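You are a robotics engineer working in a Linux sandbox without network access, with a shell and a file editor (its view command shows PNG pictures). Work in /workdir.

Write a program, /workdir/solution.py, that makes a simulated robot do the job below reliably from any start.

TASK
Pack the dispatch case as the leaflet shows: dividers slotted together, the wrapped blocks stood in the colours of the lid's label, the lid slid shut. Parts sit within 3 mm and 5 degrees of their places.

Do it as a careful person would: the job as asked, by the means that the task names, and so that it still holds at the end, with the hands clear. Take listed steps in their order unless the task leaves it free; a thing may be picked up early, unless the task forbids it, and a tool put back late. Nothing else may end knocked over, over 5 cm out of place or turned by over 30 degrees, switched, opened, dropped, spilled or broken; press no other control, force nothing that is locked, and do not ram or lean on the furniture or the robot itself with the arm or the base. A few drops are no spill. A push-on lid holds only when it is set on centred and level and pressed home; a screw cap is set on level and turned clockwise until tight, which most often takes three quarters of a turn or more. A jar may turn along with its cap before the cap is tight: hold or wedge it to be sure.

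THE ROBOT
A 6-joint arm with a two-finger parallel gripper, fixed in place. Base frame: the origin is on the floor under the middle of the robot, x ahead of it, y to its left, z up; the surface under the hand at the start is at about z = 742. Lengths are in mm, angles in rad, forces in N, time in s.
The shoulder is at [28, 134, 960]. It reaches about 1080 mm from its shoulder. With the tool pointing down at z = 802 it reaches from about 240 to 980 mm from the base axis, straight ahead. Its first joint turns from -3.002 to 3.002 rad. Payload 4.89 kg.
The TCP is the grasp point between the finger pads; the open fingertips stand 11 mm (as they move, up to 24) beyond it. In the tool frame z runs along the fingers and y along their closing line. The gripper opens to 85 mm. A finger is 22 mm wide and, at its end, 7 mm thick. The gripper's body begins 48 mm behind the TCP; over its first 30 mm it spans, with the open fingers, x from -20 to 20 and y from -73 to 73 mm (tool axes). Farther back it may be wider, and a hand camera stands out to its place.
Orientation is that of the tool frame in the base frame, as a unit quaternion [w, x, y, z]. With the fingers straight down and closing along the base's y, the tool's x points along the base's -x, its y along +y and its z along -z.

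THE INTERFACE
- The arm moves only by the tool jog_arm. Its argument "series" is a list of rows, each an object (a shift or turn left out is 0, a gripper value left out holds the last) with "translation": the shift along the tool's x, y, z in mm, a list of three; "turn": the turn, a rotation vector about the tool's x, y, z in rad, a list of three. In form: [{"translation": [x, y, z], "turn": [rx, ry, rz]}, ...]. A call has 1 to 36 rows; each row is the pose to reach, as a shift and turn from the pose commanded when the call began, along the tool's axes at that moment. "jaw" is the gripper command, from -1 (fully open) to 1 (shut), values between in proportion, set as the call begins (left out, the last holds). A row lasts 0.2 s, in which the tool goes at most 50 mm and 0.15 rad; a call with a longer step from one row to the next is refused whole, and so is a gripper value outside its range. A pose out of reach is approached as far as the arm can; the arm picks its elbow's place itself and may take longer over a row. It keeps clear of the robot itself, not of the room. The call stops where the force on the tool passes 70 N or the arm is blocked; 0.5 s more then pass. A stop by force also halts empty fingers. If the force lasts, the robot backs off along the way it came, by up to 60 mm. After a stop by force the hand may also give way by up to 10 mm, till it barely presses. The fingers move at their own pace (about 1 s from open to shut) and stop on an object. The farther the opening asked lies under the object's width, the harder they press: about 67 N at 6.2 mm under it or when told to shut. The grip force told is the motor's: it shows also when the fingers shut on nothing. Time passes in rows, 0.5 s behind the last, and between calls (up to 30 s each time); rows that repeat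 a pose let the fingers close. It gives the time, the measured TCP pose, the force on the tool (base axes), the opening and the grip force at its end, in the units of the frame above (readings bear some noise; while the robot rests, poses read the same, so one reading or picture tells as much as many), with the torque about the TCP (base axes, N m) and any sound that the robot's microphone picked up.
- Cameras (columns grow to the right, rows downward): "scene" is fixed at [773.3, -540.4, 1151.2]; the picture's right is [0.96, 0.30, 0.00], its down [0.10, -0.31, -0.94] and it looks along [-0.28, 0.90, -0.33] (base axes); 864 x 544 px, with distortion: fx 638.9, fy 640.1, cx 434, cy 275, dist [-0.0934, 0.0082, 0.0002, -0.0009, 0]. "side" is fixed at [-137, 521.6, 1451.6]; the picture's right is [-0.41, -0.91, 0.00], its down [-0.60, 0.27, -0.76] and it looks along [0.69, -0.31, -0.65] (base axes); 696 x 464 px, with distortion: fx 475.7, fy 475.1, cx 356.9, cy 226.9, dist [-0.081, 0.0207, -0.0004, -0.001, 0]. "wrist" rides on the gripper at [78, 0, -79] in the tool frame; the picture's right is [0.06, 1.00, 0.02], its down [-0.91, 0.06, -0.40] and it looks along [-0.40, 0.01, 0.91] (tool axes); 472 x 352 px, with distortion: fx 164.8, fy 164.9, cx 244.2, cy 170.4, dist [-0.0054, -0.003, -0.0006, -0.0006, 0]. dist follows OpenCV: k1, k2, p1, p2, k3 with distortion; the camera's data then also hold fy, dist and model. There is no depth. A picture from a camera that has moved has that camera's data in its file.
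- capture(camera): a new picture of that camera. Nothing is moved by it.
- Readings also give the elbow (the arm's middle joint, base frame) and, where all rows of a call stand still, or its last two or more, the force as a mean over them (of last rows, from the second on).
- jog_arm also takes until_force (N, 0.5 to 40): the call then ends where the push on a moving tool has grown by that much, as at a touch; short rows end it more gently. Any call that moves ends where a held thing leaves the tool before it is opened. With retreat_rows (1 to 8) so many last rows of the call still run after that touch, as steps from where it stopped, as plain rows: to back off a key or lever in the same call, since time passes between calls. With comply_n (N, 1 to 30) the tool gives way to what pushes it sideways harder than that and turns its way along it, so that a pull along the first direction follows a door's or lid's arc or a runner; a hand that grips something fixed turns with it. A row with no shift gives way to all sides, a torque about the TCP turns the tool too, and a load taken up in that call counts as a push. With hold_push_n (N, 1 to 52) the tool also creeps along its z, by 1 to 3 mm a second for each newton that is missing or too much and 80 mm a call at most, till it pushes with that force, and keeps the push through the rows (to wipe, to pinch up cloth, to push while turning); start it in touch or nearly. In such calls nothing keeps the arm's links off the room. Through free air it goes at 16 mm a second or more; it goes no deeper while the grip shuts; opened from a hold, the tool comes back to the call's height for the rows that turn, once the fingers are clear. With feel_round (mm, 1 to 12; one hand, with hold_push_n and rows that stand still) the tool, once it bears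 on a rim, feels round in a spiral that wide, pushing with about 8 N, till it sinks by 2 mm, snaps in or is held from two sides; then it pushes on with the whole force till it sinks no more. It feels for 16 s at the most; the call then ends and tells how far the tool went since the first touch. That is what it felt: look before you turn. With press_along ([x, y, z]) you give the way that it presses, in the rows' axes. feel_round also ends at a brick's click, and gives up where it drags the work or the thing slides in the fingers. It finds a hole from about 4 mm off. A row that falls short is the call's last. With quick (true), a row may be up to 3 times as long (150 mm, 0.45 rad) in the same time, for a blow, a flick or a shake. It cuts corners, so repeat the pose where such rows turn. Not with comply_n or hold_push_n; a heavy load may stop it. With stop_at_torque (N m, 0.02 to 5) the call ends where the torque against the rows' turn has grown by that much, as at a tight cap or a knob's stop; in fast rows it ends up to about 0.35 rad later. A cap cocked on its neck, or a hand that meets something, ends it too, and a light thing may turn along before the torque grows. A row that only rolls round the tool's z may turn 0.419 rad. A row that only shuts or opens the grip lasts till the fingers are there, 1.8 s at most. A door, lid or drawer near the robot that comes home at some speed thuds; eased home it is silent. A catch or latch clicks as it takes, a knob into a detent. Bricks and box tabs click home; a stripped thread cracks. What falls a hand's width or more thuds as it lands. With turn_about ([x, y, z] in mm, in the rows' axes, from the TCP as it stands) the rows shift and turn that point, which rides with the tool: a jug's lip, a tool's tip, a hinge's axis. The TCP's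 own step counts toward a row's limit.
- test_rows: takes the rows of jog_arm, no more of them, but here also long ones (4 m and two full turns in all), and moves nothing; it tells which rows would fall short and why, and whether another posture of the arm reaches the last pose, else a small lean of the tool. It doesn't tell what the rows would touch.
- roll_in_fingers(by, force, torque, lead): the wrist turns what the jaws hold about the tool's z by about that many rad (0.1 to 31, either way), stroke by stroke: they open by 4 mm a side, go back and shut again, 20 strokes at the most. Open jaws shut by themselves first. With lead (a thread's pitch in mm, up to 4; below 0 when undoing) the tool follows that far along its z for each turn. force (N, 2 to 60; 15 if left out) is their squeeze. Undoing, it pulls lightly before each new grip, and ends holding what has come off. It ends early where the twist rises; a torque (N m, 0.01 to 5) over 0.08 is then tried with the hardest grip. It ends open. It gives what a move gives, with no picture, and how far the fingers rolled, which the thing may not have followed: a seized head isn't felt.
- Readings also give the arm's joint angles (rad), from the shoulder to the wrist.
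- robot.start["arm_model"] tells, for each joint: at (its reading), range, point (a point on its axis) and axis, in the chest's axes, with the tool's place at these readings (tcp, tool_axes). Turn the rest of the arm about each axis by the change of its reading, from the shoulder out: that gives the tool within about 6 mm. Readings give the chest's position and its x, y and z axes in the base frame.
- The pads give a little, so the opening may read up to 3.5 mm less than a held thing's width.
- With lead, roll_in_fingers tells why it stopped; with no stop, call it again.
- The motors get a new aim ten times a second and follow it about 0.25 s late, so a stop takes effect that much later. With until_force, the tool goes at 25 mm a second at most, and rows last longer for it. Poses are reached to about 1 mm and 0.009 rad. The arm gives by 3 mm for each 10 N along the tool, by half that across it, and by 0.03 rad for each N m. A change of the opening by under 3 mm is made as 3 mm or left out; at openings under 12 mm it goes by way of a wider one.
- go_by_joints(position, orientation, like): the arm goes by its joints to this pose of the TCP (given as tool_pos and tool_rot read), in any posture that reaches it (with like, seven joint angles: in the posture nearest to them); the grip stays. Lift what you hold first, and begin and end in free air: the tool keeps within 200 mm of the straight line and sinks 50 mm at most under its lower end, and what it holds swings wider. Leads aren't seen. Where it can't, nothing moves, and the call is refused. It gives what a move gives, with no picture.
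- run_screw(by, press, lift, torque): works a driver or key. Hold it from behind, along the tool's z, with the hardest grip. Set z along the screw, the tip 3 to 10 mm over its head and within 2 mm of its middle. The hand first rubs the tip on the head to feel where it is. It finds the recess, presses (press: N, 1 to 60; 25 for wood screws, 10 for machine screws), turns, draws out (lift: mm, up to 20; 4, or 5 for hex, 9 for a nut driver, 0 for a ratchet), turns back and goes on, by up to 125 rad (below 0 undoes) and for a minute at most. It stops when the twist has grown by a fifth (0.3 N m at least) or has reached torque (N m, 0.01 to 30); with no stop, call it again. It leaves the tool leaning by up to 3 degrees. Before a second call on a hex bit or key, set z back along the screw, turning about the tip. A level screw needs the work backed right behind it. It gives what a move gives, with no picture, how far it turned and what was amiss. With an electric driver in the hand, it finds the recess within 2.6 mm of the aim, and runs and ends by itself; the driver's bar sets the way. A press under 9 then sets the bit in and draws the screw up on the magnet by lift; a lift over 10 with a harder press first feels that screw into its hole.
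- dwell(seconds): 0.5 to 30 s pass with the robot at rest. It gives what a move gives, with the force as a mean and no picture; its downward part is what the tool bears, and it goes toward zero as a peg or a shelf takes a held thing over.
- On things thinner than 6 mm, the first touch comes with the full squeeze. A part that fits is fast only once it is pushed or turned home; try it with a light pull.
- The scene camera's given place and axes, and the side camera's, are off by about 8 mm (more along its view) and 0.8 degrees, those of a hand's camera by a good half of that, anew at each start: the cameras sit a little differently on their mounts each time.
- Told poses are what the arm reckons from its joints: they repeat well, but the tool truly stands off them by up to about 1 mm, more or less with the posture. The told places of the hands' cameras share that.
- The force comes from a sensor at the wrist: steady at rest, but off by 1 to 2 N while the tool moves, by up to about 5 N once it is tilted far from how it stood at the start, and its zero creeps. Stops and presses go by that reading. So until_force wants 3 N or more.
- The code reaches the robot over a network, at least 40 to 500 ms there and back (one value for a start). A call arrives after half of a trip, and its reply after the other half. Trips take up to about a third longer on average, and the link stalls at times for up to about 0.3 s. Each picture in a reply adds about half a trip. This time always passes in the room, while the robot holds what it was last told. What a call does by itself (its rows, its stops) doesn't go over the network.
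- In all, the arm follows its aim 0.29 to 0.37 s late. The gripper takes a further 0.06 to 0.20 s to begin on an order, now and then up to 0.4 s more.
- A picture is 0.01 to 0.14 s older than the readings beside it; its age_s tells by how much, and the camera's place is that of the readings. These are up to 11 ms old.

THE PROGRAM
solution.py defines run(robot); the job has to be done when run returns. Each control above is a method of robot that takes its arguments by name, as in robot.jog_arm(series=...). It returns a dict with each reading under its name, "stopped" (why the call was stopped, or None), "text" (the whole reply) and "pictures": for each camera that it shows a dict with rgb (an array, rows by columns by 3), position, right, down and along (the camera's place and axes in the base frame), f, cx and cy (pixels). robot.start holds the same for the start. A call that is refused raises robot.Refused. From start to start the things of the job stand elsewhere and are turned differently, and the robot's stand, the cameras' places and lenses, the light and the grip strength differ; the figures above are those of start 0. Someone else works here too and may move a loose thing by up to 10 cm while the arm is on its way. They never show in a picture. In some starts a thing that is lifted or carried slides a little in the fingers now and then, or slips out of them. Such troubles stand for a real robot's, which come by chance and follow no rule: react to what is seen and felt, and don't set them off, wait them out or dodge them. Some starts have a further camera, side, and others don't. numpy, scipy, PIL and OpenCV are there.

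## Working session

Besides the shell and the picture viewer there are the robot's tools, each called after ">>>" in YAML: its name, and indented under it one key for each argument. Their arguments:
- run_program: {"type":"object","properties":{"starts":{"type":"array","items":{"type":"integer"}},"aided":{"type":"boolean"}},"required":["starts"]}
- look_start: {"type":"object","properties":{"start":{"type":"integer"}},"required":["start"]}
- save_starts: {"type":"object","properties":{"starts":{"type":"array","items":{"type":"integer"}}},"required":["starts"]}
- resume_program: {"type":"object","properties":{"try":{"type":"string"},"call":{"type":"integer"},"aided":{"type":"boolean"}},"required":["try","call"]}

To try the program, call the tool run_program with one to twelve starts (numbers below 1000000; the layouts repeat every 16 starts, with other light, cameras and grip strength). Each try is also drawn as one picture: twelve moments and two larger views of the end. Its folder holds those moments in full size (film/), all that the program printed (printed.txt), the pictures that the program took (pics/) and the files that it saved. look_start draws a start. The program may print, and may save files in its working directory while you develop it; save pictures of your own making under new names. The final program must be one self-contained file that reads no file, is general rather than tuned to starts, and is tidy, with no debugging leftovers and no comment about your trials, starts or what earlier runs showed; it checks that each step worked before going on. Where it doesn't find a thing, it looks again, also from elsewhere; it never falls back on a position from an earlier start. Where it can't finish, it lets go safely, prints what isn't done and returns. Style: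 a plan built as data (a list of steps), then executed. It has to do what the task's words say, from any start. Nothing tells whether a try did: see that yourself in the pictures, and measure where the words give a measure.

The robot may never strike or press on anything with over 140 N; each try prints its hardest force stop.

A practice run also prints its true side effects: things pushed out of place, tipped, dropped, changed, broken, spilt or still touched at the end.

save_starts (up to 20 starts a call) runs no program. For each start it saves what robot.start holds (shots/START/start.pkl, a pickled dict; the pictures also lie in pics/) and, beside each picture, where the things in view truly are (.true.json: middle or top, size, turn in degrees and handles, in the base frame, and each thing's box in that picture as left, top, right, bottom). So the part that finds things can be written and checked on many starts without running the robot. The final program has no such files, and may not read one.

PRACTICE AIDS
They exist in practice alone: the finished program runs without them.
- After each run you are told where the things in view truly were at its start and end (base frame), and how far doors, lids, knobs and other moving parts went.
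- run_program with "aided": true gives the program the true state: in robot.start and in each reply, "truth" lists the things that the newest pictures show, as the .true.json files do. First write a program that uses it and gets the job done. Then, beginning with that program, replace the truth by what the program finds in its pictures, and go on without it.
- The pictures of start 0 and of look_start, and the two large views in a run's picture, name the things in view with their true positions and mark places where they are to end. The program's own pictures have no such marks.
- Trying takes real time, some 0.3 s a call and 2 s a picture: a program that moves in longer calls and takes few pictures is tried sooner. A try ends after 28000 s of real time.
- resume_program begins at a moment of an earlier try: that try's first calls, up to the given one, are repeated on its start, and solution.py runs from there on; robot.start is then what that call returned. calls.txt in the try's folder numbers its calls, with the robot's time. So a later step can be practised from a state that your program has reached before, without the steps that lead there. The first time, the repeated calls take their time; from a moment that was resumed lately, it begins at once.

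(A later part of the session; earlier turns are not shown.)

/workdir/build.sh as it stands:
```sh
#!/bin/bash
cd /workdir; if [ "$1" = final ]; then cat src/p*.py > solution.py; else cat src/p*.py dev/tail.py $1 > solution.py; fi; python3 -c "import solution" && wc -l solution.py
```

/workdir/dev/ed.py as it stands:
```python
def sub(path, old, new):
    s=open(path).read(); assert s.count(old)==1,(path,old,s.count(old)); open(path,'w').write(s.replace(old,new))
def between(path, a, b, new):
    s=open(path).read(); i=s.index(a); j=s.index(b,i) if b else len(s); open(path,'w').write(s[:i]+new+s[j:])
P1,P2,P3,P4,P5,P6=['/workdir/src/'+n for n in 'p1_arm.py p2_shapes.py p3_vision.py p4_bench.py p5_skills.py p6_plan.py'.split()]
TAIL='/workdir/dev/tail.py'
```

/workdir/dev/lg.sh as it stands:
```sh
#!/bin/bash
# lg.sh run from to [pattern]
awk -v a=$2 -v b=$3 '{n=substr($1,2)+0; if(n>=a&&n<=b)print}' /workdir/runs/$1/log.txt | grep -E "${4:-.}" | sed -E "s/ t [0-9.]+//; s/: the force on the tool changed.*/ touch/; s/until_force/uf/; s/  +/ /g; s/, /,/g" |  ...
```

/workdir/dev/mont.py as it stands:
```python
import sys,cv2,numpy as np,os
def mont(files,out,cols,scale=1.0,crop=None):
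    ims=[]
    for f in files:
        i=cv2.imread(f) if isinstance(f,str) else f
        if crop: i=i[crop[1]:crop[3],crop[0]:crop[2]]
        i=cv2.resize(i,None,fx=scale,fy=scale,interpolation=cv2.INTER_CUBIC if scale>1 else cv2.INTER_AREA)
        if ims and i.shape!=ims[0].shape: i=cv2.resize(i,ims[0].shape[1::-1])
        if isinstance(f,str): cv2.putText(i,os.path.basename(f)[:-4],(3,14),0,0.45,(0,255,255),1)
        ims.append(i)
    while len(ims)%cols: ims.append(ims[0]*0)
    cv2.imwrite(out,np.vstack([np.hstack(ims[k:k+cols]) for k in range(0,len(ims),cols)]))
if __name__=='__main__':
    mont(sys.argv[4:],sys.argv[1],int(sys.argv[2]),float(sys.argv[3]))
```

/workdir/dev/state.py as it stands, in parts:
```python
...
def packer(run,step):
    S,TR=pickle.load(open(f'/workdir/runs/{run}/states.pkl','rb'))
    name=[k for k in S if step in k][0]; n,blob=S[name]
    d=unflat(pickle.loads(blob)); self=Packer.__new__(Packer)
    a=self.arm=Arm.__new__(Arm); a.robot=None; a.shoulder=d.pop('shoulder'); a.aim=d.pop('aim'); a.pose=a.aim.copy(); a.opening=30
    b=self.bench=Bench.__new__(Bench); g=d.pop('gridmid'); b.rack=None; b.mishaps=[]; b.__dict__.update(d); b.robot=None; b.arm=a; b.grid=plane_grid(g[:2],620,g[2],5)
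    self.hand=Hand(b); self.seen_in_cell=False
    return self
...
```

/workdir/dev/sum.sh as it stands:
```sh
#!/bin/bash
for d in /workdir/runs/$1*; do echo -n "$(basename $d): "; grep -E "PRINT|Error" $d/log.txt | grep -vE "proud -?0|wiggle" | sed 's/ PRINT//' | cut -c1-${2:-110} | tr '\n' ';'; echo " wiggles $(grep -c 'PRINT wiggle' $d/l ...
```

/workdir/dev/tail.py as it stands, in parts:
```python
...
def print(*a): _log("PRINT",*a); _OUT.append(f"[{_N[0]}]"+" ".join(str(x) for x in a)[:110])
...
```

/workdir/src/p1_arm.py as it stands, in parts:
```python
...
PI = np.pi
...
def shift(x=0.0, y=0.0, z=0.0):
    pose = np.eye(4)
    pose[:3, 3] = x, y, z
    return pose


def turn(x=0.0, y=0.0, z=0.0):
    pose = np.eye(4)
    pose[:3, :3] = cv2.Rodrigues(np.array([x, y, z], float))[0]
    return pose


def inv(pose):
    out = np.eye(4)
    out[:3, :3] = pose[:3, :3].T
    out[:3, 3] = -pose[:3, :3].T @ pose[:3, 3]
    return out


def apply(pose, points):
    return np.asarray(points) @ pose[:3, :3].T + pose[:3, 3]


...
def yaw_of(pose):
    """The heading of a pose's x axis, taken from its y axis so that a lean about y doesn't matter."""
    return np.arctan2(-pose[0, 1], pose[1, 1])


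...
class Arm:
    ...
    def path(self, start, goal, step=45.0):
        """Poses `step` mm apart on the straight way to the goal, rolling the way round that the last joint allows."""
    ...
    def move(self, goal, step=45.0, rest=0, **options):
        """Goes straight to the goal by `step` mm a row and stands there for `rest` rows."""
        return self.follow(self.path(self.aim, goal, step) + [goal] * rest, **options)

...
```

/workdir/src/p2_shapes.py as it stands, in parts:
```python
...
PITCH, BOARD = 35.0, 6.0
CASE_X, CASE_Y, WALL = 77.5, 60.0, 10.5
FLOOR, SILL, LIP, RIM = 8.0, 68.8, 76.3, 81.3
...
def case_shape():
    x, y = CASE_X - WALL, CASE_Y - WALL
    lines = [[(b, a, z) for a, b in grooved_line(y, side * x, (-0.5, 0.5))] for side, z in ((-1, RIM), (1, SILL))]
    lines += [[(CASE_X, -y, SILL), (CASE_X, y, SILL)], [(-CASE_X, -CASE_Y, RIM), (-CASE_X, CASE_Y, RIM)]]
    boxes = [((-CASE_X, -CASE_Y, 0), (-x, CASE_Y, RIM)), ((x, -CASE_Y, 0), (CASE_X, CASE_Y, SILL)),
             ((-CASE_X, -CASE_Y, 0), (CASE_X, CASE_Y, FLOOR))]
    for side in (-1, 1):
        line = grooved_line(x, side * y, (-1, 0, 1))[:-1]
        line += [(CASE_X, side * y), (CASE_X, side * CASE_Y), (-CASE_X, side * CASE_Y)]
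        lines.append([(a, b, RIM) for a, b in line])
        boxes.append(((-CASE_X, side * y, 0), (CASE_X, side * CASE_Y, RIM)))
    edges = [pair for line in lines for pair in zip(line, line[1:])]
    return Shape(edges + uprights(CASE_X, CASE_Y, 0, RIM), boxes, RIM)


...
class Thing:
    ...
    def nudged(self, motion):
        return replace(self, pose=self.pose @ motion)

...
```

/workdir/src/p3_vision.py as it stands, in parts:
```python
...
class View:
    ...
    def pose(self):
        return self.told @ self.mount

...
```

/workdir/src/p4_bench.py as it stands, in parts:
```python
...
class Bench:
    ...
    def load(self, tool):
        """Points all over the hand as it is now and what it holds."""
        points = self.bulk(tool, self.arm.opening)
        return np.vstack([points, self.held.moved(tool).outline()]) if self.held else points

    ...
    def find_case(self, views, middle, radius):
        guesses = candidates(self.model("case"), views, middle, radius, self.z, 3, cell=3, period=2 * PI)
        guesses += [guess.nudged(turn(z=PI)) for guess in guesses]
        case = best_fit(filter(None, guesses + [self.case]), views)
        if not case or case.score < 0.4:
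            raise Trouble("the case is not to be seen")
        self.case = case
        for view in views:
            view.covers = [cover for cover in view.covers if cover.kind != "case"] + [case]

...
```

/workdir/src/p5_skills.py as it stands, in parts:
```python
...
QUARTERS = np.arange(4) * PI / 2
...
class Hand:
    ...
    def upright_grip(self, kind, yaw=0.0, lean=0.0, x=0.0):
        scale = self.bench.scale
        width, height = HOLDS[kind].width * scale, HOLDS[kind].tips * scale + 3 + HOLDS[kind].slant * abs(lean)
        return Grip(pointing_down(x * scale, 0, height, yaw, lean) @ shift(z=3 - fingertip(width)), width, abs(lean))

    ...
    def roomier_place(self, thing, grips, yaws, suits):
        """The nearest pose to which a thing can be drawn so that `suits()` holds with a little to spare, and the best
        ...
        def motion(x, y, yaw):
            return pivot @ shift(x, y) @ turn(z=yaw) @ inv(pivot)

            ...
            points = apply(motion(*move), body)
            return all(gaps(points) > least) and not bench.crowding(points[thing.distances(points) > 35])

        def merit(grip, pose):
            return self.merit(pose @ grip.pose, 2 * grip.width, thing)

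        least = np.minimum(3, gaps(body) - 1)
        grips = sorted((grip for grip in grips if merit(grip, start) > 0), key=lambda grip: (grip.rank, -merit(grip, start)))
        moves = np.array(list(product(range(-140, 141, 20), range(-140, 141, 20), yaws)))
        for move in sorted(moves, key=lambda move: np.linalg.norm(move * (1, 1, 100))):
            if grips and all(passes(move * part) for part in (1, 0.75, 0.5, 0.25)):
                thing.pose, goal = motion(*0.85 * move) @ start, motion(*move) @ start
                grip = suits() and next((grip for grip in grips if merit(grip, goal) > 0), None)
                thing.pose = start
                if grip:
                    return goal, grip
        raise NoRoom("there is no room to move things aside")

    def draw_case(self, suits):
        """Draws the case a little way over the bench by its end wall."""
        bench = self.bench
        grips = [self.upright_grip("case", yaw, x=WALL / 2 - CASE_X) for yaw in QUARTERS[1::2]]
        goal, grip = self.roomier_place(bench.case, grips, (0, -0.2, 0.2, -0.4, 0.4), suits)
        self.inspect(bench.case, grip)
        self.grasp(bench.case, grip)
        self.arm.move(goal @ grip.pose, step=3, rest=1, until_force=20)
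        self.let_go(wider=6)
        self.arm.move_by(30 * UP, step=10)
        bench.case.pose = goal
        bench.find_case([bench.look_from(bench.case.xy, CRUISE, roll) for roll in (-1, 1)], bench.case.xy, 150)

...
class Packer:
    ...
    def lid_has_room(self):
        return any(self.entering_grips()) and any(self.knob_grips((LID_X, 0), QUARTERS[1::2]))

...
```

>>> run_program:
  starts: [70,6,3,37,8,4]
  aided: true

```text
start 70: the program ran to its end; ended at 1752 s after 903 calls; force stops 0; side effects: none; picture: runs/031_start70/film.png
truly, at the start (base frame, mm): dispatch case middle [277.0, 640.0, 787.0], turned 101.0 degrees; long divider middle [0.0, 510.0, 767.0], turned 1.0 degrees; long divider middle [-1.0, 578.0, 767.0], turned -179.0 degrees; short divider middle [-2.0, 612.0, 767.0], turned 1.0 degrees; short divider middle [-1.0, 544.0, 767.0], turned 1.0 degrees; short divider middle [-2.0, 646.0, 767.0], turned -179.0 degrees; copper wrapped block middle [501.0, 424.0, 775.0], turned 103.0 degrees; silver wrapped block middle [156.0, 555.0, 775.0], turned 23.0 degrees; dark wrapped block middle [576.0, 600.0, 775.0], turned 39.0 degrees; silver wrapped block middle [549.0, 723.0, 775.0], turned -103.0 degrees; dark wrapped block middle [425.0, 399.0, 775.0], turned -25.0 degrees; copper wrapped block middle [353.0, 526.0, 775.0], turned 116.0 degrees; copper wrapped block middle [437.0, 485.0, 775.0], turned 142.0 degrees; dark wrapped block middle [512.0, 490.0, 775.0], turned -128.0 degrees; silver wrapped block middle [84.0, 608.0, 775.0], turned 138.0 degrees; dark wrapped block middle [455.0, 573.0, 775.0], turned 159.0 degrees
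truly, at the end (base frame, mm): dispatch case middle [323.0, 629.0, 787.0], turned 78.0 degrees; long divider middle [307.0, 633.0, 771.0], turned 78.0 degrees; long divider middle [340.0, 626.0, 771.0], turned -101.0 degrees; short divider middle [323.0, 629.0, 771.0], turned -11.0 degrees; short divider middle [317.0, 596.0, 771.0], turned -12.0 degrees; short divider middle [330.0, 662.0, 771.0], turned -12.0 degrees; copper wrapped block middle [368.0, 672.0, 783.0], turned -11.0 degrees; silver wrapped block middle [300.0, 686.0, 783.0], turned -11.0 degrees; dark wrapped block middle [313.0, 579.0, 783.0], turned 78.0 degrees; silver wrapped block middle [360.0, 638.0, 783.0], turned 168.0 degrees; dark wrapped block middle [353.0, 606.0, 783.0], turned -101.0 degrees; copper wrapped block middle [280.0, 586.0, 783.0], turned 168.0 degrees; copper wrapped block middle [319.0, 612.0, 783.0], turned 168.0 degrees; dark wrapped block middle [333.0, 679.0, 783.0], turned -102.0 degrees; silver wrapped block middle [289.0, 620.0, 783.0], turned 78.0 degrees; dark wrapped block middle [294.0, 652.0, 783.0], turned 78.0 degrees
[903]The case is packed and shut. cpu 235

start 6: the program ran to its end; ended at 1183 s after 729 calls; force stops 0; side effects: none; picture: runs/031_start6/film.png
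truly, at the start (base frame, mm): dispatch case middle [277.0, 640.0, 787.0], turned 101.0 degrees; long divider middle [0.0, 510.0, 767.0], turned 1.0 degrees; long divider middle [-1.0, 578.0, 767.0], turned -179.0 degrees; short divider middle [-2.0, 612.0, 767.0], turned 1.0 degrees; short divider middle [-1.0, 544.0, 767.0], turned 1.0 degrees; short divider middle [-2.0, 646.0, 767.0], turned -179.0 degrees; copper wrapped block middle [501.0, 424.0, 775.0], turned 103.0 degrees; silver wrapped block middle [156.0, 555.0, 775.0], turned 23.0 degrees; dark wrapped block middle [576.0, 600.0, 775.0], turned 39.0 degrees; silver wrapped block middle [549.0, 723.0, 775.0], turned -103.0 degrees; dark wrapped block middle [425.0, 399.0, 775.0], turned -25.0 degrees; copper wrapped block middle [353.0, 526.0, 775.0], turned 116.0 degrees; copper wrapped block middle [437.0, 485.0, 775.0], turned 142.0 degrees; dark wrapped block middle [512.0, 490.0, 775.0], turned -128.0 degrees; silver wrapped block middle [84.0, 608.0, 775.0], turned 138.0 degrees; dark wrapped block middle [455.0, 573.0, 775.0], turned 159.0 degrees
truly, at the end (base frame, mm): dispatch case middle [293.0, 567.0, 787.0], turned 125.0 degrees; long divider middle [279.0, 558.0, 771.0], turned 125.0 degrees; long divider middle [307.0, 577.0, 771.0], turned -55.0 degrees; short divider middle [274.0, 595.0, 771.0], turned 35.0 degrees; short divider middle [293.0, 568.0, 771.0], turned 35.0 degrees; short divider middle [313.0, 540.0, 771.0], turned -145.0 degrees; copper wrapped block middle [284.0, 584.0, 783.0], turned -145.0 degrees; silver wrapped block middle [350.0, 545.0, 783.0], turned 35.0 degrees; dark wrapped block middle [322.0, 525.0, 783.0], turned 125.0 degrees; silver wrapped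 block middle [275.0, 535.0, 783.0], turned -145.0 degrees; dark wrapped block middle [330.0, 573.0, 783.0], turned -55.0 degrees; copper wrapped block middle [294.0, 506.0, 783.0], turned -146.0 degrees; copper wrapped block middle [303.0, 553.0, 783.0], turned -145.0 degrees; dark wrapped block middle [264.0, 610.0, 783.0], turned -55.0 degrees; silver wrapped block middle [311.0, 601.0, 783.0], turned 125.0 degrees; dark wrapped block middle [256.0, 563.0, 783.0], turned 125.0 degrees
[729]The case is packed and shut. cpu 75

start 3: the program ran to its end; ended at 1309 s after 777 calls; force stops 0; side effects: none; picture: runs/031_start3/film.png
truly, at the start (base frame, mm): dispatch case middle [339.0, 756.0, 788.0], turned 22.0 degrees; long divider middle [135.0, 749.0, 767.0], turned -4.0 degrees; long divider middle [128.0, 642.0, 767.0], turned -4.0 degrees; short divider middle [137.0, 785.0, 767.0], turned -4.0 degrees; short divider middle [123.0, 679.0, 767.0], turned -4.0 degrees; short divider middle [133.0, 713.0, 767.0], turned -4.0 degrees; copper wrapped block middle [722.0, 542.0, 776.0], turned 81.0 degrees; silver wrapped block middle [481.0, 841.0, 776.0], turned -128.0 degrees; dark wrapped block middle [461.0, 544.0, 776.0], turned 86.0 degrees; silver wrapped block middle [521.0, 611.0, 776.0], turned 176.0 degrees; dark wrapped block middle [645.0, 631.0, 776.0], turned -26.0 degrees; copper wrapped block middle [597.0, 663.0, 776.0], turned 153.0 degrees; copper wrapped block middle [603.0, 517.0, 776.0], turned -172.0 degrees; dark wrapped block middle [741.0, 744.0, 776.0], turned 139.0 degrees; silver wrapped block middle [594.0, 593.0, 776.0], turned 53.0 degrees; dark wrapped block middle [579.0, 754.0, 776.0], turned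 -160.0 degrees
truly, at the end (base frame, mm): dispatch case middle [339.0, 756.0, 788.0], turned 22.0 degrees; long divider middle [346.0, 739.0, 771.0], turned 22.0 degrees; long divider middle [332.0, 772.0, 771.0], turned 22.0 degrees; short divider middle [306.0, 742.0, 771.0], turned 112.0 degrees; short divider middle [339.0, 756.0, 771.0], turned 112.0 degrees; short divider middle [372.0, 769.0, 771.0], turned 112.0 degrees; copper wrapped block middle [323.0, 749.0, 784.0], turned 112.0 degrees; silver wrapped block middle [369.0, 729.0, 784.0], turned -68.0 degrees; dark wrapped block middle [289.0, 736.0, 784.0], turned 22.0 degrees; silver wrapped block middle [376.0, 810.0, 784.0], turned -159.0 degrees; dark wrapped block middle [342.0, 796.0, 784.0], turned 22.0 degrees; copper wrapped block middle [275.0, 769.0, 784.0], turned 111.0 degrees; copper wrapped block middle [355.0, 763.0, 784.0], turned 111.0 degrees; dark wrapped block middle [335.0, 716.0, 784.0], turned -158.0 degrees; silver wrapped block middle [309.0, 783.0, 784.0], turned 112.0 degrees; dark wrapped block middle [389.0, 776.0, 784.0], turned -158.0 degrees
[777]The case is packed and shut. cpu 51

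start 37: the program ran to its end; ended at 1437 s after 815 calls; force stops 0; side effects: none; picture: runs/031_start37/film.png
truly, at the start (base frame, mm): dispatch case middle [316.0, 716.0, 783.0], turned 18.0 degrees; long divider middle [134.0, 733.0, 763.0], turned -3.0 degrees; long divider middle [136.0, 767.0, 763.0], turned -3.0 degrees; short divider middle [116.0, 611.0, 759.0], turned -2.0 degrees; short divider middle [131.0, 666.0, 763.0], turned -3.0 degrees; short divider middle [133.0, 699.0, 763.0], turned -3.0 degrees; copper wrapped block middle [638.0, 787.0, 771.0], turned -96.0 degrees; silver wrapped block middle [738.0, 660.0, 771.0], turned 72.0 degrees; dark wrapped block middle [723.0, 499.0, 771.0], turned -80.0 degrees; silver wrapped block middle [494.0, 670.0, 771.0], turned 143.0 degrees; dark wrapped block middle [588.0, 578.0, 771.0], turned -171.0 degrees; copper wrapped block middle [429.0, 762.0, 771.0], turned -94.0 degrees; copper wrapped block middle [577.0, 658.0, 771.0], turned -126.0 degrees; dark wrapped block middle [709.0, 730.0, 771.0], turned -10.0 degrees; silver wrapped block middle [688.0, 628.0, 771.0], turned 178.0 degrees; dark wrapped block middle [561.0, 742.0, 771.0], turned -61.0 degrees
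truly, at the end (base frame, mm): dispatch case middle [304.0, 712.0, 783.0], turned 18.0 degrees; long divider middle [310.0, 696.0, 767.0], turned 18.0 degrees; long divider middle [299.0, 729.0, 767.0], turned 18.0 degrees; short divider middle [336.0, 723.0, 767.0], turned -72.0 degrees; short divider middle [272.0, 702.0, 767.0], turned 108.0 degrees; short divider middle [305.0, 712.0, 767.0], turned 108.0 degrees; copper wrapped block middle [322.0, 718.0, 779.0], turned -162.0 degrees; silver wrapped block middle [332.0, 685.0, 779.0], turned 108.0 degrees; dark wrapped block middle [354.0, 728.0, 779.0], turned -162.0 degrees; silver wrapped block middle [278.0, 739.0, 779.0], turned -163.0 degrees; dark wrapped block middle [256.0, 696.0, 779.0], turned 108.0 degrees; copper wrapped block middle [246.0, 728.0, 779.0], turned -72.0 degrees; copper wrapped block middle [290.0, 707.0, 779.0], turned -162.0 degrees; dark wrapped block middle [300.0, 675.0, 779.0], turned 18.0 degrees; silver wrapped block middle [344.0, 761.0, 779.0], turned -72.0 degrees; dark wrapped block middle [311.0, 750.0, 779.0], turned 18.0 degrees
[815]The case is packed and shut. cpu 66

start 8: the program ran to its end; ended at 1518 s after 762 calls; force stops 0; side effects: none; picture: runs/031_start8/film.png
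truly, at the start (base frame, mm): dispatch case middle [575.0, 199.0, 776.0], turned -79.0 degrees; long divider middle [577.0, 419.0, 756.0], turned -88.0 degrees; long divider middle [613.0, 420.0, 756.0], turned -88.0 degrees; short divider middle [469.0, 415.0, 756.0], turned -88.0 degrees; short divider middle [505.0, 416.0, 756.0], turned -88.0 degrees; short divider middle [541.0, 418.0, 756.0], turned -88.0 degrees; copper wrapped block middle [556.0, -70.0, 765.0], turned 5.0 degrees; silver wrapped block middle [602.0, 23.0, 765.0], turned -61.0 degrees; dark wrapped block middle [652.0, 53.0, 765.0], turned 88.0 degrees; silver wrapped block middle [505.0, -88.0, 765.0], turned -123.0 degrees; dark wrapped block middle [444.0, 1.0, 765.0], turned -84.0 degrees; copper wrapped block middle [461.0, 47.0, 765.0], turned -2.0 degrees; copper wrapped block middle [696.0, -78.0, 765.0], turned 142.0 degrees; dark wrapped block middle [533.0, 23.0, 765.0], turned -87.0 degrees; silver wrapped block middle [408.0, -60.0, 765.0], turned -39.0 degrees; dark wrapped block middle [392.0, -204.0, 765.0], turned -35.0 degrees
truly, at the end (base frame, mm): dispatch case middle [577.0, 199.0, 776.0], turned -78.0 degrees; long divider middle [595.0, 203.0, 760.0], turned 102.0 degrees; long divider middle [560.0, 195.0, 760.0], turned 102.0 degrees; short divider middle [586.0, 164.0, 760.0], turned -168.0 degrees; short divider middle [570.0, 234.0, 760.0], turned -168.0 degrees; short divider middle [577.0, 199.0, 760.0], turned 12.0 degrees; copper wrapped block middle [574.0, 216.0, 772.0], turned 12.0 degrees; silver wrapped block middle [624.0, 153.0, 772.0], turned -78.0 degrees; dark wrapped block middle [616.0, 189.0, 772.0], turned 102.0 degrees; silver wrapped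 block middle [609.0, 225.0, 772.0], turned -78.0 degrees; dark wrapped block middle [588.0, 147.0, 772.0], turned -78.0 degrees; copper wrapped block middle [553.0, 138.0, 772.0], turned 12.0 degrees; copper wrapped block middle [603.0, 259.0, 772.0], turned -168.0 degrees; dark wrapped block middle [566.0, 251.0, 772.0], turned 103.0 degrees; silver wrapped block middle [546.0, 174.0, 772.0], turned 12.0 degrees; dark wrapped block middle [538.0, 210.0, 772.0], turned 12.0 degrees
[762]The case is packed and shut. cpu 152

start 4: the program ran to its end; ended at 1183 s after 746 calls; force stops 0; side effects: none; picture: runs/031_start4/film.png
truly, at the start (base frame, mm): dispatch case middle [239.0, 636.0, 786.0], turned 176.0 degrees; long divider middle [31.0, 610.0, 766.0], turned 177.0 degrees; long divider middle [34.0, 680.0, 766.0], turned -3.0 degrees; short divider middle [28.0, 540.0, 766.0], turned -3.0 degrees; short divider middle [29.0, 575.0, 766.0], turned -3.0 degrees; short divider middle [33.0, 645.0, 766.0], turned 177.0 degrees; copper wrapped block middle [582.0, 522.0, 774.0], turned 69.0 degrees; silver wrapped block middle [488.0, 616.0, 774.0], turned -57.0 degrees; dark wrapped block middle [367.0, 693.0, 774.0], turned 150.0 degrees; silver wrapped block middle [334.0, 549.0, 774.0], turned 159.0 degrees; dark wrapped block middle [514.0, 665.0, 774.0], turned -107.0 degrees; copper wrapped block middle [473.0, 408.0, 774.0], turned 71.0 degrees; copper wrapped block middle [450.0, 697.0, 774.0], turned 75.0 degrees; dark wrapped block middle [503.0, 486.0, 774.0], turned 75.0 degrees; silver wrapped block middle [530.0, 733.0, 774.0], turned 89.0 degrees; dark wrapped block middle [604.0, 572.0, 774.0], turned -173.0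 degrees
truly, at the end (base frame, mm): dispatch case middle [228.0, 684.0, 786.0], turned 177.0 degrees; long divider middle [227.0, 667.0, 769.0], turned 177.0 degrees; long divider middle [228.0, 701.0, 769.0], turned -3.0 degrees; short divider middle [263.0, 682.0, 769.0], turned 87.0 degrees; short divider middle [228.0, 684.0, 769.0], turned 87.0 degrees; short divider middle [193.0, 686.0, 769.0], turned -93.0 degrees; copper wrapped block middle [278.0, 646.0, 782.0], turned 87.0 degrees; silver wrapped block middle [243.0, 648.0, 782.0], turned -3.0 degrees; dark wrapped block middle [209.0, 649.0, 782.0], turned 177.0 degrees; silver wrapped block middle [282.0, 716.0, 782.0], turned 177.0 degrees; dark wrapped block middle [247.0, 719.0, 782.0], turned -93.0 degrees; copper wrapped block middle [177.0, 723.0, 782.0], turned 87.0 degrees; copper wrapped block middle [210.0, 685.0, 782.0], turned 88.0 degrees; dark wrapped block middle [175.0, 686.0, 782.0], turned 87.0 degrees; silver wrapped block middle [212.0, 719.0, 782.0], turned 87.0 degrees; dark wrapped block middle [282.0, 681.0, 782.0], turned 177.0 degrees
[746]The case is packed and shut. cpu 91
```

```bash
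cd /workdir; dev/sum.sh 031 90; cd dev; python3 evalu.py 031; cat evalu.py; cd ..; dev/lg.sh 031_start6 0 800 "draw_case|TRUTH dis" 150; dev/lg.sh 031_start70 0 1000 "draw_case|TRUTH dis" 150; ls runs/031_start6
```

```text
031_start3: [768] lid [65.2  0.3 -0.6] 0.93 0.85;[770] lid [65.2  0.3 -0.5] 0.93 0.85;[777] lid [ 0.7  0.2 -0.4] 0.97 0.77;[777] The case is packed and shut.; wiggles 1
031_start37: [91] slot in short divider 1: the part has slipped out of the fingers;[806] lid [58.4  0.5 -0.3] 0.96 0.78;[808] lid [58.4  0.4 -0.3] 0.96 0.78;[815] lid [ 0.6  0.8 -0.6] 0.97 0.76;[815] The case is packed and shut.; wiggles 1
031_start4: [34] find the parts and read the label: the case is not where it was;[88] slot in long divider 2: the part has slipped out of the fingers;[737] lid [61.1  0.1 -0.2] 0.91 0.68;[739] lid [61.2  0.1 -0.3] 0.92 0.68;[746] lid [ 0.2  0.1 -0.6] 0.94 0.8;[746] The case is packed and shut.; wiggles 1
031_start6: [137] slot in short divider 3: the arm was stopped on its way;[720] lid [56.9 -0.1  0.1] 0.93 0.78;[722] lid [56.9 -0.1  0. ] 0.93 0.76;[729] lid [ 0.4 -0.6 -0.8] 0.96 0.79;[729] The case is packed and shut.; wiggles 2
031_start70: [118] slot in short divider 2: the arm was stopped on its way;[787] lid [57.   0.1 -0.3] 0.94 0.82;[789] lid [57.   0.1 -0.4] 0.95 0.81;[796] lid [21.8 -0.2 -0.1] 0.58 0.79;[796] slide the lid shut: the check failed;[816] lid [21.9 -0.2 -0.2] 0.57 0.8;[818] lid [ 0.5  0.1 -0.5] 0.97 0.83;[825] lid [21.8 -0.3 -0.4] 0.58 0.8;[825] slide the lid shut: the check failed;[845] lid [21.9 -0.3 -0.5] 0.57 0.81;[847] lid [ 0.5  0.2 -0.5] 0.97 0.82;[854] lid [21.7 -0.3 -0.5] 0.58 0.8;[854] slide the lid shut: the check failed;[874] lid [21.8 -0.4 -0.5] 0.57 0.81;[876] lid [ 0.6  0.3 -0.8] 0.96 0.83;[883] lid [21.7 -0.4 -0.4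] 0.58 0.79;[883] slide the lid shut: the check failed;[903] lid [ 0.6  0.3 -0.6] 0.96 0.92;[903] The case is packed and shut.; wiggles 4
031_start8: [67] slot in long divider 2: the part has slipped out of the fingers;[142] slot in short divider 2: the arm was stopped on its way;[753] lid [66.   0.3 -0.6] 0.91 0.71;[755] lid [66.   0.3 -0.6] 0.91 0.71;[762] lid [ 0.5 -0.2 -0.7] 0.92 0.71;[762] The case is packed and shut.; wiggles 8
031_start3 csds dccd -ds- blocks 10 [0.8, 1.0, 0.0, -4.0] div 5 [0.7, 0.0, 0.0, -17.0]
031_start37 csds dccd -ds- blocks 10 [2.2, 1.0, 0.0, -4.0] div 5 [1.0, 0.0, 1.0, -16.0]
031_start4 csd- d-cd sdsc blocks 10 [1.7, 1.0, 0.0, -4.0] div 5 [1.0, 0.0, 0.0, -17.0]
031_start6 csd- dccd sds- blocks 10 [3.1, 1.0, 0.0, -4.0] div 5 [1.1, 0.0, 0.0, -16.0]
031_start70 csds dc-d -dsc blocks 10 [2.9, 1.0, 0.0, -4.0] div 5 [1.1, 1.0, 0.0, -16.0]
031_start8 csds dc-d -dsc blocks 10 [2.0, 1.0, 0.0, -4.0] div 5 [1.5, 0.0, 0.0, -16.0]
# true offsets of packed parts (aided runs)
from lib import *
for d in sorted(sum((glob.glob(f'/workdir/runs/{a}*') for a in sys.argv[1:]),[])):
    S,T=pickle.load(open(d+'/states.pkl','rb'))
    if not T: continue
    sc=pickle.loads(list(S.values())[-1][1])['scale']; last={}
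    for n in sorted(T):
        c=[t for t in T[n] if t['name']=='dispatch case']
        if not c: continue
        C=shift(*c[0]['centre'])@turn(z=np.radians(c[0]['yaw']))
        for t in T[n]:
            p=apply(inv(C),t['centre'])
            if t is c[0] or abs(p[0])>70 or abs(p[1])>55 or p[2]>10: continue
            q=p[:2]/PITCH/sc; cell=np.round(q*2)/2
            last[tuple(cell+0.)]=(t['name'],np.linalg.norm(q-cell)*PITCH*sc,abs(wrap(t['yaw']-c[0]['yaw'],90)),t['tilt'],p[2])
    B=[v for v in last.values() if 'block' in v[0]]; D=[v for v in last.values() if 'divider' in v[0]]
    pat=' '.join(''.join(last.get((c,r+0.),('-',))[0][0] for c in COLUMNS) for r in ROWS)
    f=lambda X:[round(float(max([x[k] for x in X],default=0)),1) for k in (1,2,3,4)]
    print(os.path.basename(d),pat,'blocks',len(B),f(B),'div',len(D),f(D))
[0] TRUTH dispatch case [277.0,640.0,787.0] 101.0 [747.0,826.0]
[689] TRUTH dispatch case [292.0,569.0,787.0] 125.0 [747.0,826.0]
[689] draw_case 1400 26 {'uf': 20} [333.7,511.0,840.1] F [-0.6,-0.8,1.3] T [0.39,-0.12,0.13] op 10.4 71.9 
[691] draw_case 1402 3 [333.4,510.8,870.1] F [-0.2,-0.3,1.0] T [0.03,-0.03,-0.02] op 20.7 0.0 
[0] TRUTH dispatch case [277.0,640.0,787.0] 101.0 [747.0,826.0]
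[756] TRUTH dispatch case [325.0,639.0,787.0] 79.0 [747.0,826.0]
[756] draw_case 1400 8 {'uf': 20} [310.6,569.6,840.6] F [-1.8,-2.2,0.0] T [0.1,-0.33,0.14] op 10.4 44.8 
[758] draw_case 1402 3 [310.5,569.6,870.6] F [0.1,-1.0,-1.5] T [0.13,-0.01,0.0] op 19.5 0.2 
[792] TRUTH dispatch case [325.0,636.0,787.0] 78.0 [747.0,826.0]
[850] TRUTH dispatch case [324.0,632.0,787.0] 78.0 [747.0,826.0]
[879] TRUTH dispatch case [323.0,629.0,787.0] 78.0 [747.0,826.0]
calls.txt
film
film.png
log.txt
pics
printed.txt
solution.py
states.pkl
views.pkl
```

View /workdir/runs/031_start6/film.png

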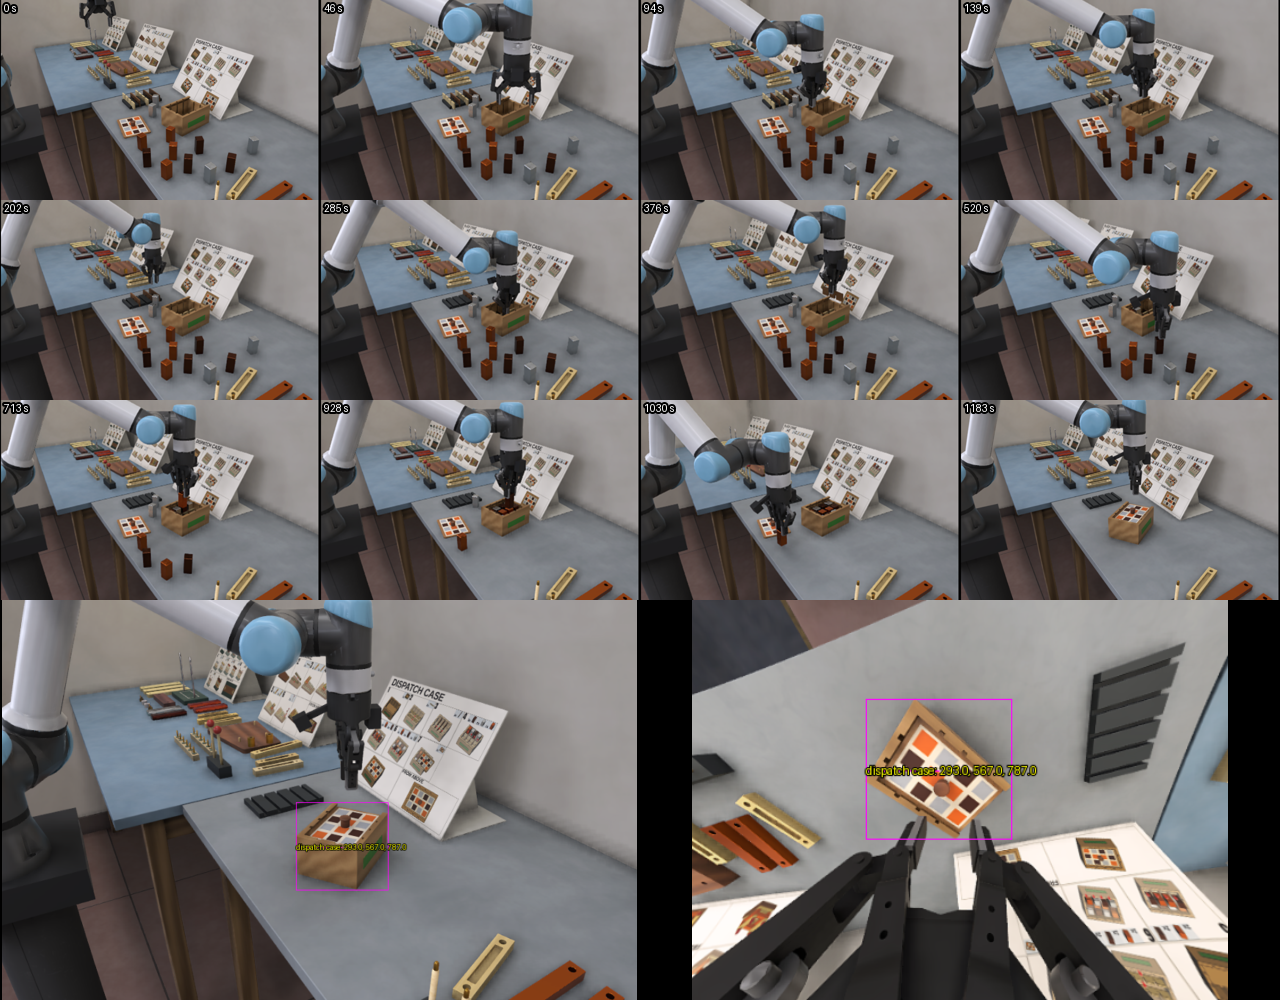

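```bash
cd /workdir/dev && cat > t25.py <<'E'
from lib import *
rows=[]
for d in sorted(sum((glob.glob(f'/workdir/runs/{a}*') for a in sys.argv[1:]),[])):
    S,T=pickle.load(open(d+'/states.pkl','rb'))
    if not T: continue
    sc=pickle.loads(list(S.values())[-1][1])['scale']; hist={}
    for n in sorted(T):
        c=[t for t in T[n] if t['name']=='dispatch case']
        if not c: continue
        C=shift(*c[0]['centre'])@turn(z=np.radians(c[0]['yaw']))
        for t in T[n]:
            p=apply(inv(C),t['centre'])
            if 'block' not in t['name'] or abs(p[0])>70 or abs(p[1])>55 or p[2]>-2.5: continue
            q=p[:2]/PITCH/sc; cell=np.round(q*2)/2
            h=hist.setdefault(tuple(cell+0.),[]); o=tuple(((q-cell)*PITCH*sc).round(1))
            if not h or h[-1][1]!=o: h.append((n,o))
    for cell,h in hist.items():
        rows.append((*cell,*h[-1][1]))
        if max(np.hypot(*o) for n,o in h)>2.25: print(os.path.basename(d),round(sc,3),[float(c) for c in cell],[(n,[float(x) for x in o]) for n,o in h][:6])
R=np.array(rows)
for c in sorted(set(map(tuple,R[:,:2]))):
    m=(R[:,:2]==c).all(1); print([float(x) for x in c],m.sum(),R[m,2:].mean(0).round(1),R[m,2:].std(0).round(1))
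E
python3 t25.py 02[0-7] 031; python3 - <<'E'
import pickle
S,T=pickle.load(open('/workdir/runs/031_start70/states.pkl','rb')); print(T[max(T)][0]); 
E
```

```text
{'name': 'dispatch case', 'centre': [323.0, 629.0, 787.0], 'size': [151.0, 117.0, 79.0], 'yaw': 78.0, 'tilt': 0, 'foot_top_z': [747.0, 826.0]}Traceback (most recent call last):
  File "/workdir/dev/t25.py", line 4, in <module>
    S,T=pickle.load(open(d+'/states.pkl','rb'))
                    ~~~~^^^^^^^^^^^^^^^^^^^^^^
FileNotFoundError: [Errno 2] No such file or directory: '/workdir/runs/020_start24/states.pkl'
```

```bash
cd /workdir/dev && python3 t25.py 02[1-7] 031 2>&1 | cut -c1-200
```

```text
Traceback (most recent call last):
  File "/workdir/dev/t25.py", line 4, in <module>
    S,T=pickle.load(open(d+'/states.pkl','rb'))
                    ~~~~^^^^^^^^^^^^^^^^^^^^^^
FileNotFoundError: [Errno 2] No such file or directory: '/workdir/runs/021_start8/states.pkl'
```

```bash
cd /workdir/dev && sed -i "s|^    S,T=pickle|    if not os.path.exists(d+'/states.pkl'): continue\n    S,T=pickle|" t25.py && python3 t25.py 02[1-7] 031 2>&1 | cut -c1-200
```

```text
022_start8 1.028 [-1.5, 1.0] [(186, [0.9, 2.9])]
024_start22 0.974 [-0.5, 1.0] [(328, [1.5, 1.8]), (367, [0.5, 1.9]), (757, [0.3, 0.9]), (758, [0.1, 0.8]), (759, [-0.1, 1.8]), (787, [0.1, 0.8])]
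024_start22 0.974 [1.5, 0.0] [(567, [2.4, -0.4]), (757, [2.3, -1.4]), (758, [1.5, -0.3]), (759, [1.2, 0.7]), (778, [2.2, 0.9]), (787, [1.5, -0.3])]
024_start8 1.028 [1.5, 0.0] [(447, [2.3, 1.3]), (622, [1.3, 1.5])]
025_start1 0.96 [0.5, 0.0] [(422, [1.4, 0.8]), (648, [2.4, 0.7])]
027_start18 0.993 [-1.5, 1.0] [(185, [-1.9, 2.9]), (692, [-1.6, 2.1])]
027_start19 1.027 [0.5, 1.0] [(262, [0.1, -0.0]), (759, [2.3, 0.2]), (780, [1.0, -0.4])]
027_start19 1.027 [-1.5, 0.0] [(340, [1.0, -1.1]), (759, [2.3, -0.5]), (780, [1.4, -0.2])]
027_start19 1.027 [0.5, 0.0] [(418, [1.0, -0.8]), (759, [2.3, -0.3]), (780, [1.9, -1.2])]
027_start19 1.027 [1.5, 0.0] [(487, [1.4, -0.9]), (759, [2.7, -0.3]), (780, [1.4, -0.9])]
027_start19 1.027 [0.5, -1.0] [(668, [1.3, -0.4]), (759, [2.6, 0.2]), (760, [1.6, 0.6]), (780, [1.3, -0.4])]
027_start21 0.972 [-0.5, 1.0] [(236, [-1.9, -1.6]), (391, [-1.6, -0.7]), (780, [-2.5, -0.3]), (781, [-1.9, -1.6])]
027_start26 0.986 [-1.5, 1.0] [(188, [-1.2, 1.8]), (741, [-2.2, 1.7])]
031_start37 0.972 [1.5, 1.0] [(333, [-0.1, -0.1]), (791, [1.8, -0.4]), (802, [2.4, -1.7]), (811, [2.1, 0.2])]
031_start6 0.975 [0.5, 0.0] [(458, [1.0, -1.5]), (688, [2.0, -1.7]), (689, [1.2, -1.8]), (711, [2.0, -2.4]), (714, [2.6, -1.6]), (725, [2.0, -2.4])]
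031_start70 0.972 [-0.5, 1.0] [(352, [1.7, -2.5]), (756, [1.7, -2.4]), (780, [1.1, -2.6]), (783, [2.1, -2.4]), (850, [0.9, -1.7]), (879, [2.1, -2.4])]
[-1.5, -1.0] 16 [0.2 0. ] [0.6 0.6]
[-1.5, 0.0] 28 [ 0.1 -0.3] [0.9 0.7]
[-1.5, 1.0] 26 [-0.2  0.2] [0.9 1.1]
[-0.5, -1.0] 27 [0.1 0.1] [0.7 0.6]
[-0.5, 0.0] 24 [0.1 0.1] [0.8 0.6]
[-0.5, 1.0] 23 [-0.1  0. ] [0.8 1. ]
[0.5, -1.0] 23 [0.2 0.1] [0.7 0.7]
[0.5, 0.0] 19 [ 0.5 -0.1] [1.  0.8]
[0.5, 1.0] 28 [-0. -0.] [0.7 0.8]
[1.5, -1.0] 14 [0.4 0.2] [0.7 0.8]
[1.5, 0.0] 28 [0.2 0.1] [0.9 0.8]
[1.5, 1.0] 21 [-0.   0.4] [0.9 0.7]
```

```bash
cd /workdir && dev/lg.sh 031_start70 322 353 "TRUTH|INHAND|SLID|error|stand_block|let_go|fit|block in|seen" 170; echo; dev/lg.sh 031_start6 430 459 "TRUTH|INHAND|SLID|error|stand_block|let_go|fit|block in|seen" 170
```

```text
[330] INHAND [-0.15 0.25 -0.11] 0
[333] TRUTH silver wrapped block [84.0,607.0,796.0] 140.0 [768.0,824.0]
[337] TRUTH silver wrapped block [248.0,616.0,869.0] 101.0 [840.0,897.0]
[338] fit check_case case [276.97 639.07 746.94] 101.2 d [-0. 0.34 0. ] [0. 0. 1.] sc 0.9
[341] fit check_held block silver [246.06 615.51 841.09] -168.8 d [1.58 0. 1.18] [ 0. -20. 0.] sc 0.52
[341] error [0.47 0.27 9.93] [3.46 4.47 0.21]
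[342] TRUTH silver wrapped block [248.0,616.0,858.0] 101.0 [830.0,886.0]
[343] fit check_case case [277.09 639.09 746.94] 101.3 d [ 0. -0.11 0. ] [0. 0. 0.] sc 0.89
[346] fit check_held block silver [247.33 615.72 830.94] -168.8 d [0.32 0. 1.41] [-0. 3. 0.] sc 0.64
[346] error [ 0.29 0.32 -0.46] [ 3.11 4.56 -0.08]
[347] TRUTH silver wrapped block [248.0,616.0,794.0] 101.0 [766.0,823.0]
[347] stand_block 1634 22 {'uf': 5} [247.2,615.9,834.2] F [0.9,-0.3,-1.6] T [0.07,0.12,0.03] op 23.9 3.1 
[351] fit check_held block silver [248.16 616.2 766.42] -168.7 d [-0.57 0. 0.52] [-0. 1. 0.] sc 0.47
[352] TRUTH silver wrapped block [249.0,619.0,783.0] 101.0 [755.0,811.0]
[352] let_go 1300 1 {'jaw': 0.33} [247.2,615.9,834.3] F [0.98,0.0,-1.57] T [0.05,0.13,0.03] op 28.1 0.0 
[353] stand_block 1640 7 [247.1,615.8,906.2] F [-0.3,-0.4,-2.0] T [0.1,-0.05,0.02] op 28.1 0.2 

[435] INHAND [ 1.43 -0.28 -1.08] 1
[438] TRUTH copper wrapped block [501.0,425.0,795.0] 104.0 [767.0,824.0]
[442] TRUTH copper wrapped block [275.0,656.0,868.0] -169.0 [839.0,896.0]
[443] fit check_case case [278.77 639.41 746.78] 101.3 d [-0.43 0.03 0. ] [0. 0. 0.] sc 0.91
[446] fit check_held block copper [275.74 656.69 839.03] -78.6 d [ 0.28 -0. -0.18] [0. 3. 0.] sc 0.65
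[446] error [0.35 0.41 9.14] [-0.03 7.06 1.3 ]
[447] TRUTH copper wrapped block [275.0,656.0,860.0] -169.0 [831.0,888.0]
[448] fit check_case case [278.84 639.49 746.78] 101.3 d [ 0.07 -0.08 0. ] [0. 0. 0.] sc 0.91
[451] fit check_held block copper [275.92 656.11 830.88] -78.6 d [ 0.24 0. -0.14] [-0. 5. 0.] sc 0.66
[451] error [0.42 0.33 0.93] [-0.93 -5.68 1.14]
[453] TRUTH copper wrapped block [275.0,656.0,794.0] -169.0 [766.0,823.0]
[453] stand_block 1634 22 {'uf': 5} [275.9,657.5,834.1] F [-0.1,0.6,0.5] T [-0.07,-0.02,0.01] op 24.0 2.7 
[457] fit check_held block copper [275.65 658.3 766.29] -78.6 d [-0.98 0. 0.59] [-0. 29. -0.] sc 0.61
[458] TRUTH copper wrapped block [276.0,657.0,783.0] -168.0 [755.0,811.0]
[458] let_go 1300 1 {'jaw': 0.33} [275.9,657.4,834.2] F [-0.23,0.26,0.49] T [-0.05,-0.04,0.01] op 28.7 0.0 
[459] stand_block 1640 7 [275.7,657.3,906.3] F [0.2,0.3,0.0] T [-0.03,0.03,-0.02] op 28.7 0.0 
```

```bash
cd /workdir/dev && python3 - <<'E'
from ed import *
sub(P4,'''        guesses += [guess.nudged(turn(z=PI)) for guess in guesses]
''','''        guesses += [guess.nudged(turn(z=PI)) for guess in guesses]
        if self.packed:     # under the lid, its two ends look alike
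            guesses = [guess for guess in guesses if guess.pose[:, 0] @ self.case.pose[:, 0] > 0]
''')
E
cd .. && ./build.sh && cd dev && cat state.py && cat > t26.py <<'E'
from state import *
for name in ('031_start6','031_start70','024_start22'):
    P=packer(name,'enter the lid' if '031' in name else 'lid'); b=P.bench; start=b.case.pose.copy(); piv=shift(*b.case.centre)
    print(name,b.leaflet.pose[:2,3],np.degrees(yaw_of(b.leaflet.pose)),b.leaflet.scale)
    for yaw in (-0.48,-0.4,-0.3,0.3,0.4,0.48):
        for m in sorted(product(range(-70,71,10),repeat=2),key=lambda m:np.hypot(*m)):
            b.case.pose=piv@shift(*m)@turn(z=yaw)@inv(piv)@start
            if P.lid_has_room(): print('  ',yaw,m); break
E
python3 t26.py
```

```text
1932 solution.py
from lib import *
def unflat(x):
    if isinstance(x,tuple) and x and x[0]=='THING': return Thing(**x[1])
    if isinstance(x,list): return [unflat(y) for y in x]
    if isinstance(x,dict): return {k:unflat(v) for k,v in x.items()}
    return x
def packer(run,step):
    S,TR=pickle.load(open(f'/workdir/runs/{run}/states.pkl','rb'))
    name=[k for k in S if step in k][0]; n,blob=S[name]
    d=unflat(pickle.loads(blob)); self=Packer.__new__(Packer)
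    a=self.arm=Arm.__new__(Arm); a.robot=None; a.shoulder=d.pop('shoulder'); a.aim=d.pop('aim'); a.pose=a.aim.copy(); a.opening=30
    b=self.bench=Bench.__new__(Bench); g=d.pop('gridmid'); b.rack=None; b.mishaps=[]; b.__dict__.update(d); b.robot=None; b.arm=a; b.grid=plane_grid(g[:2],620,g[2],5)
    self.hand=Hand(b); self.seen_in_cell=False
    return self
def topmap(b,extra=(),k=3):
    im=cv2.applyColorMap(np.uint8(b.heights*1.7),cv2.COLORMAP_BONE); im=cv2.resize(im,None,fx=k,fy=k,interpolation=cv2.INTER_NEAREST)
    for ts,c in ((b.things(),(0,255,0)),(extra,(0,0,255))):
        for t in ts:
            P=t.outline() if isinstance(t,Thing) else t
            for u in (((P[:,:2]-b.grid[0,0,:2])/5+.5)*k).astype(int): cv2.circle(im,tuple(map(int,u)),0,c,-1)
    return im[::-1]
031_start6 [133.47 784.16] -2.646926360056126 0.9259170990920385
   -0.48 (40, 0)
   -0.4 (60, 0)
   -0.3 (0, -70)
   0.3 (0, -50)
   0.4 (0, -40)
   0.48 (0, -30)
031_start70 [132.65 782.25] -2.5567668237179952 0.9228039953490135
   -0.48 (40, 0)
   -0.4 (60, 0)
   -0.3 (0, -70)
   0.3 (0, -50)
   0.4 (0, -40)
   0.48 (0, -30)
024_start22 [133.61 783.31] -2.4257505644318873 0.9213429148865515
   -0.48 (0, 0)
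   -0.4 (0, 0)
   -0.3 (20, 0)
   0.3 (0, -60)
   0.4 (0, -50)
   0.48 (0, -40)
```

```bash
cd /workdir/dev && python3 - <<'E'
from ed import *
sub(P2,'''    boxes = [((-CASE_X, -CASE_Y, 0), (-x, CASE_Y, RIM)), ((x, -CASE_Y, 0), (CASE_X, CASE_Y, SILL)),
             ((-CASE_X, -CASE_Y, 0), (CASE_X, CASE_Y, FLOOR))]''','''    boxes = [((-CASE_X, -CASE_Y, 0), (CASE_X, CASE_Y, FLOOR)), ((-CASE_X, -CASE_Y, 0), (-x, CASE_Y, RIM)),
             ((x, -CASE_Y, 0), (CASE_X, CASE_Y, SILL))]''')
sub(P5,"moves = np.array(list(product(range(-140, 141, 20), range(-140, 141, 20), yaws)))","""ticks = 40 * np.sinh(np.linspace(-2, 2, 21))
        moves = np.array(list(product(ticks, ticks, yaws)))""")
sub(P5,"np.linalg.norm(move * (1, 1, 100))","np.linalg.norm(move * (1, 1, 50))")
sub(P5,"thing.pose, goal = motion(*0.85 * move) @ start, motion(*move) @ start","""short = min(0.92, 1 - 4 / max(4, np.hypot(*move[:2])))
                thing.pose, goal = motion(*short * move) @ start, motion(*move) @ start""")
sub(P5,"(0, -0.2, 0.2, -0.4, 0.4)","(0, -0.25, 0.25, -0.45, 0.45)")
E
cd .. && ./build.sh && cd dev && sed -i 's/b.mishaps=\[\];/b.mishaps=[]; b.keep_free=[];/' state.py && cat >> t26.py <<'E'
    b.case.pose=start; t=time.process_time()
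    grips=[P.hand.upright_grip("case", yaw, x=WALL / 2 - CASE_X) for yaw in QUARTERS[1::2]]
    goal,g=P.hand.roomier_place(b.case,grips,(0,-0.25,0.25,-0.45,0.45),P.lid_has_room); print('PLAN',(goal-start)[:2,3],yaw_of(inv(start)@goal),time.process_time()-t)
E
python3 t26.py
```

```text
1934 solution.py
031_start6 [133.47 784.16] -2.646926360056126 0.9259170990920385
   -0.48 (0, -70)
   -0.4 (0, -70)
   -0.3 (0, -70)
   0.3 (0, -60)
   0.4 (0, -50)
   0.48 (0, -40)
PLAN [-16.43 -47.01] 0.4500000000000001 3.674349586
031_start70 [132.65 782.25] -2.5567668237179952 0.9228039953490135
   -0.48 (0, -70)
   -0.4 (0, -70)
   -0.3 (0, -70)
   0.3 (0, -60)
   0.4 (0, -50)
   0.48 (0, -40)
PLAN [  8.05 -60.38] 0.4499999999999999 4.101918931
024_start22 [133.61 783.31] -2.4257505644318873 0.9213429148865515
   -0.48 (10, 0)
   -0.4 (20, 0)
   -0.3 (40, 0)
   0.3 (0, -70)
   0.4 (0, -60)
   0.48 (0, -50)
PLAN [25.47  0.  ] -0.4499999999999999 1.3226224119999994
```

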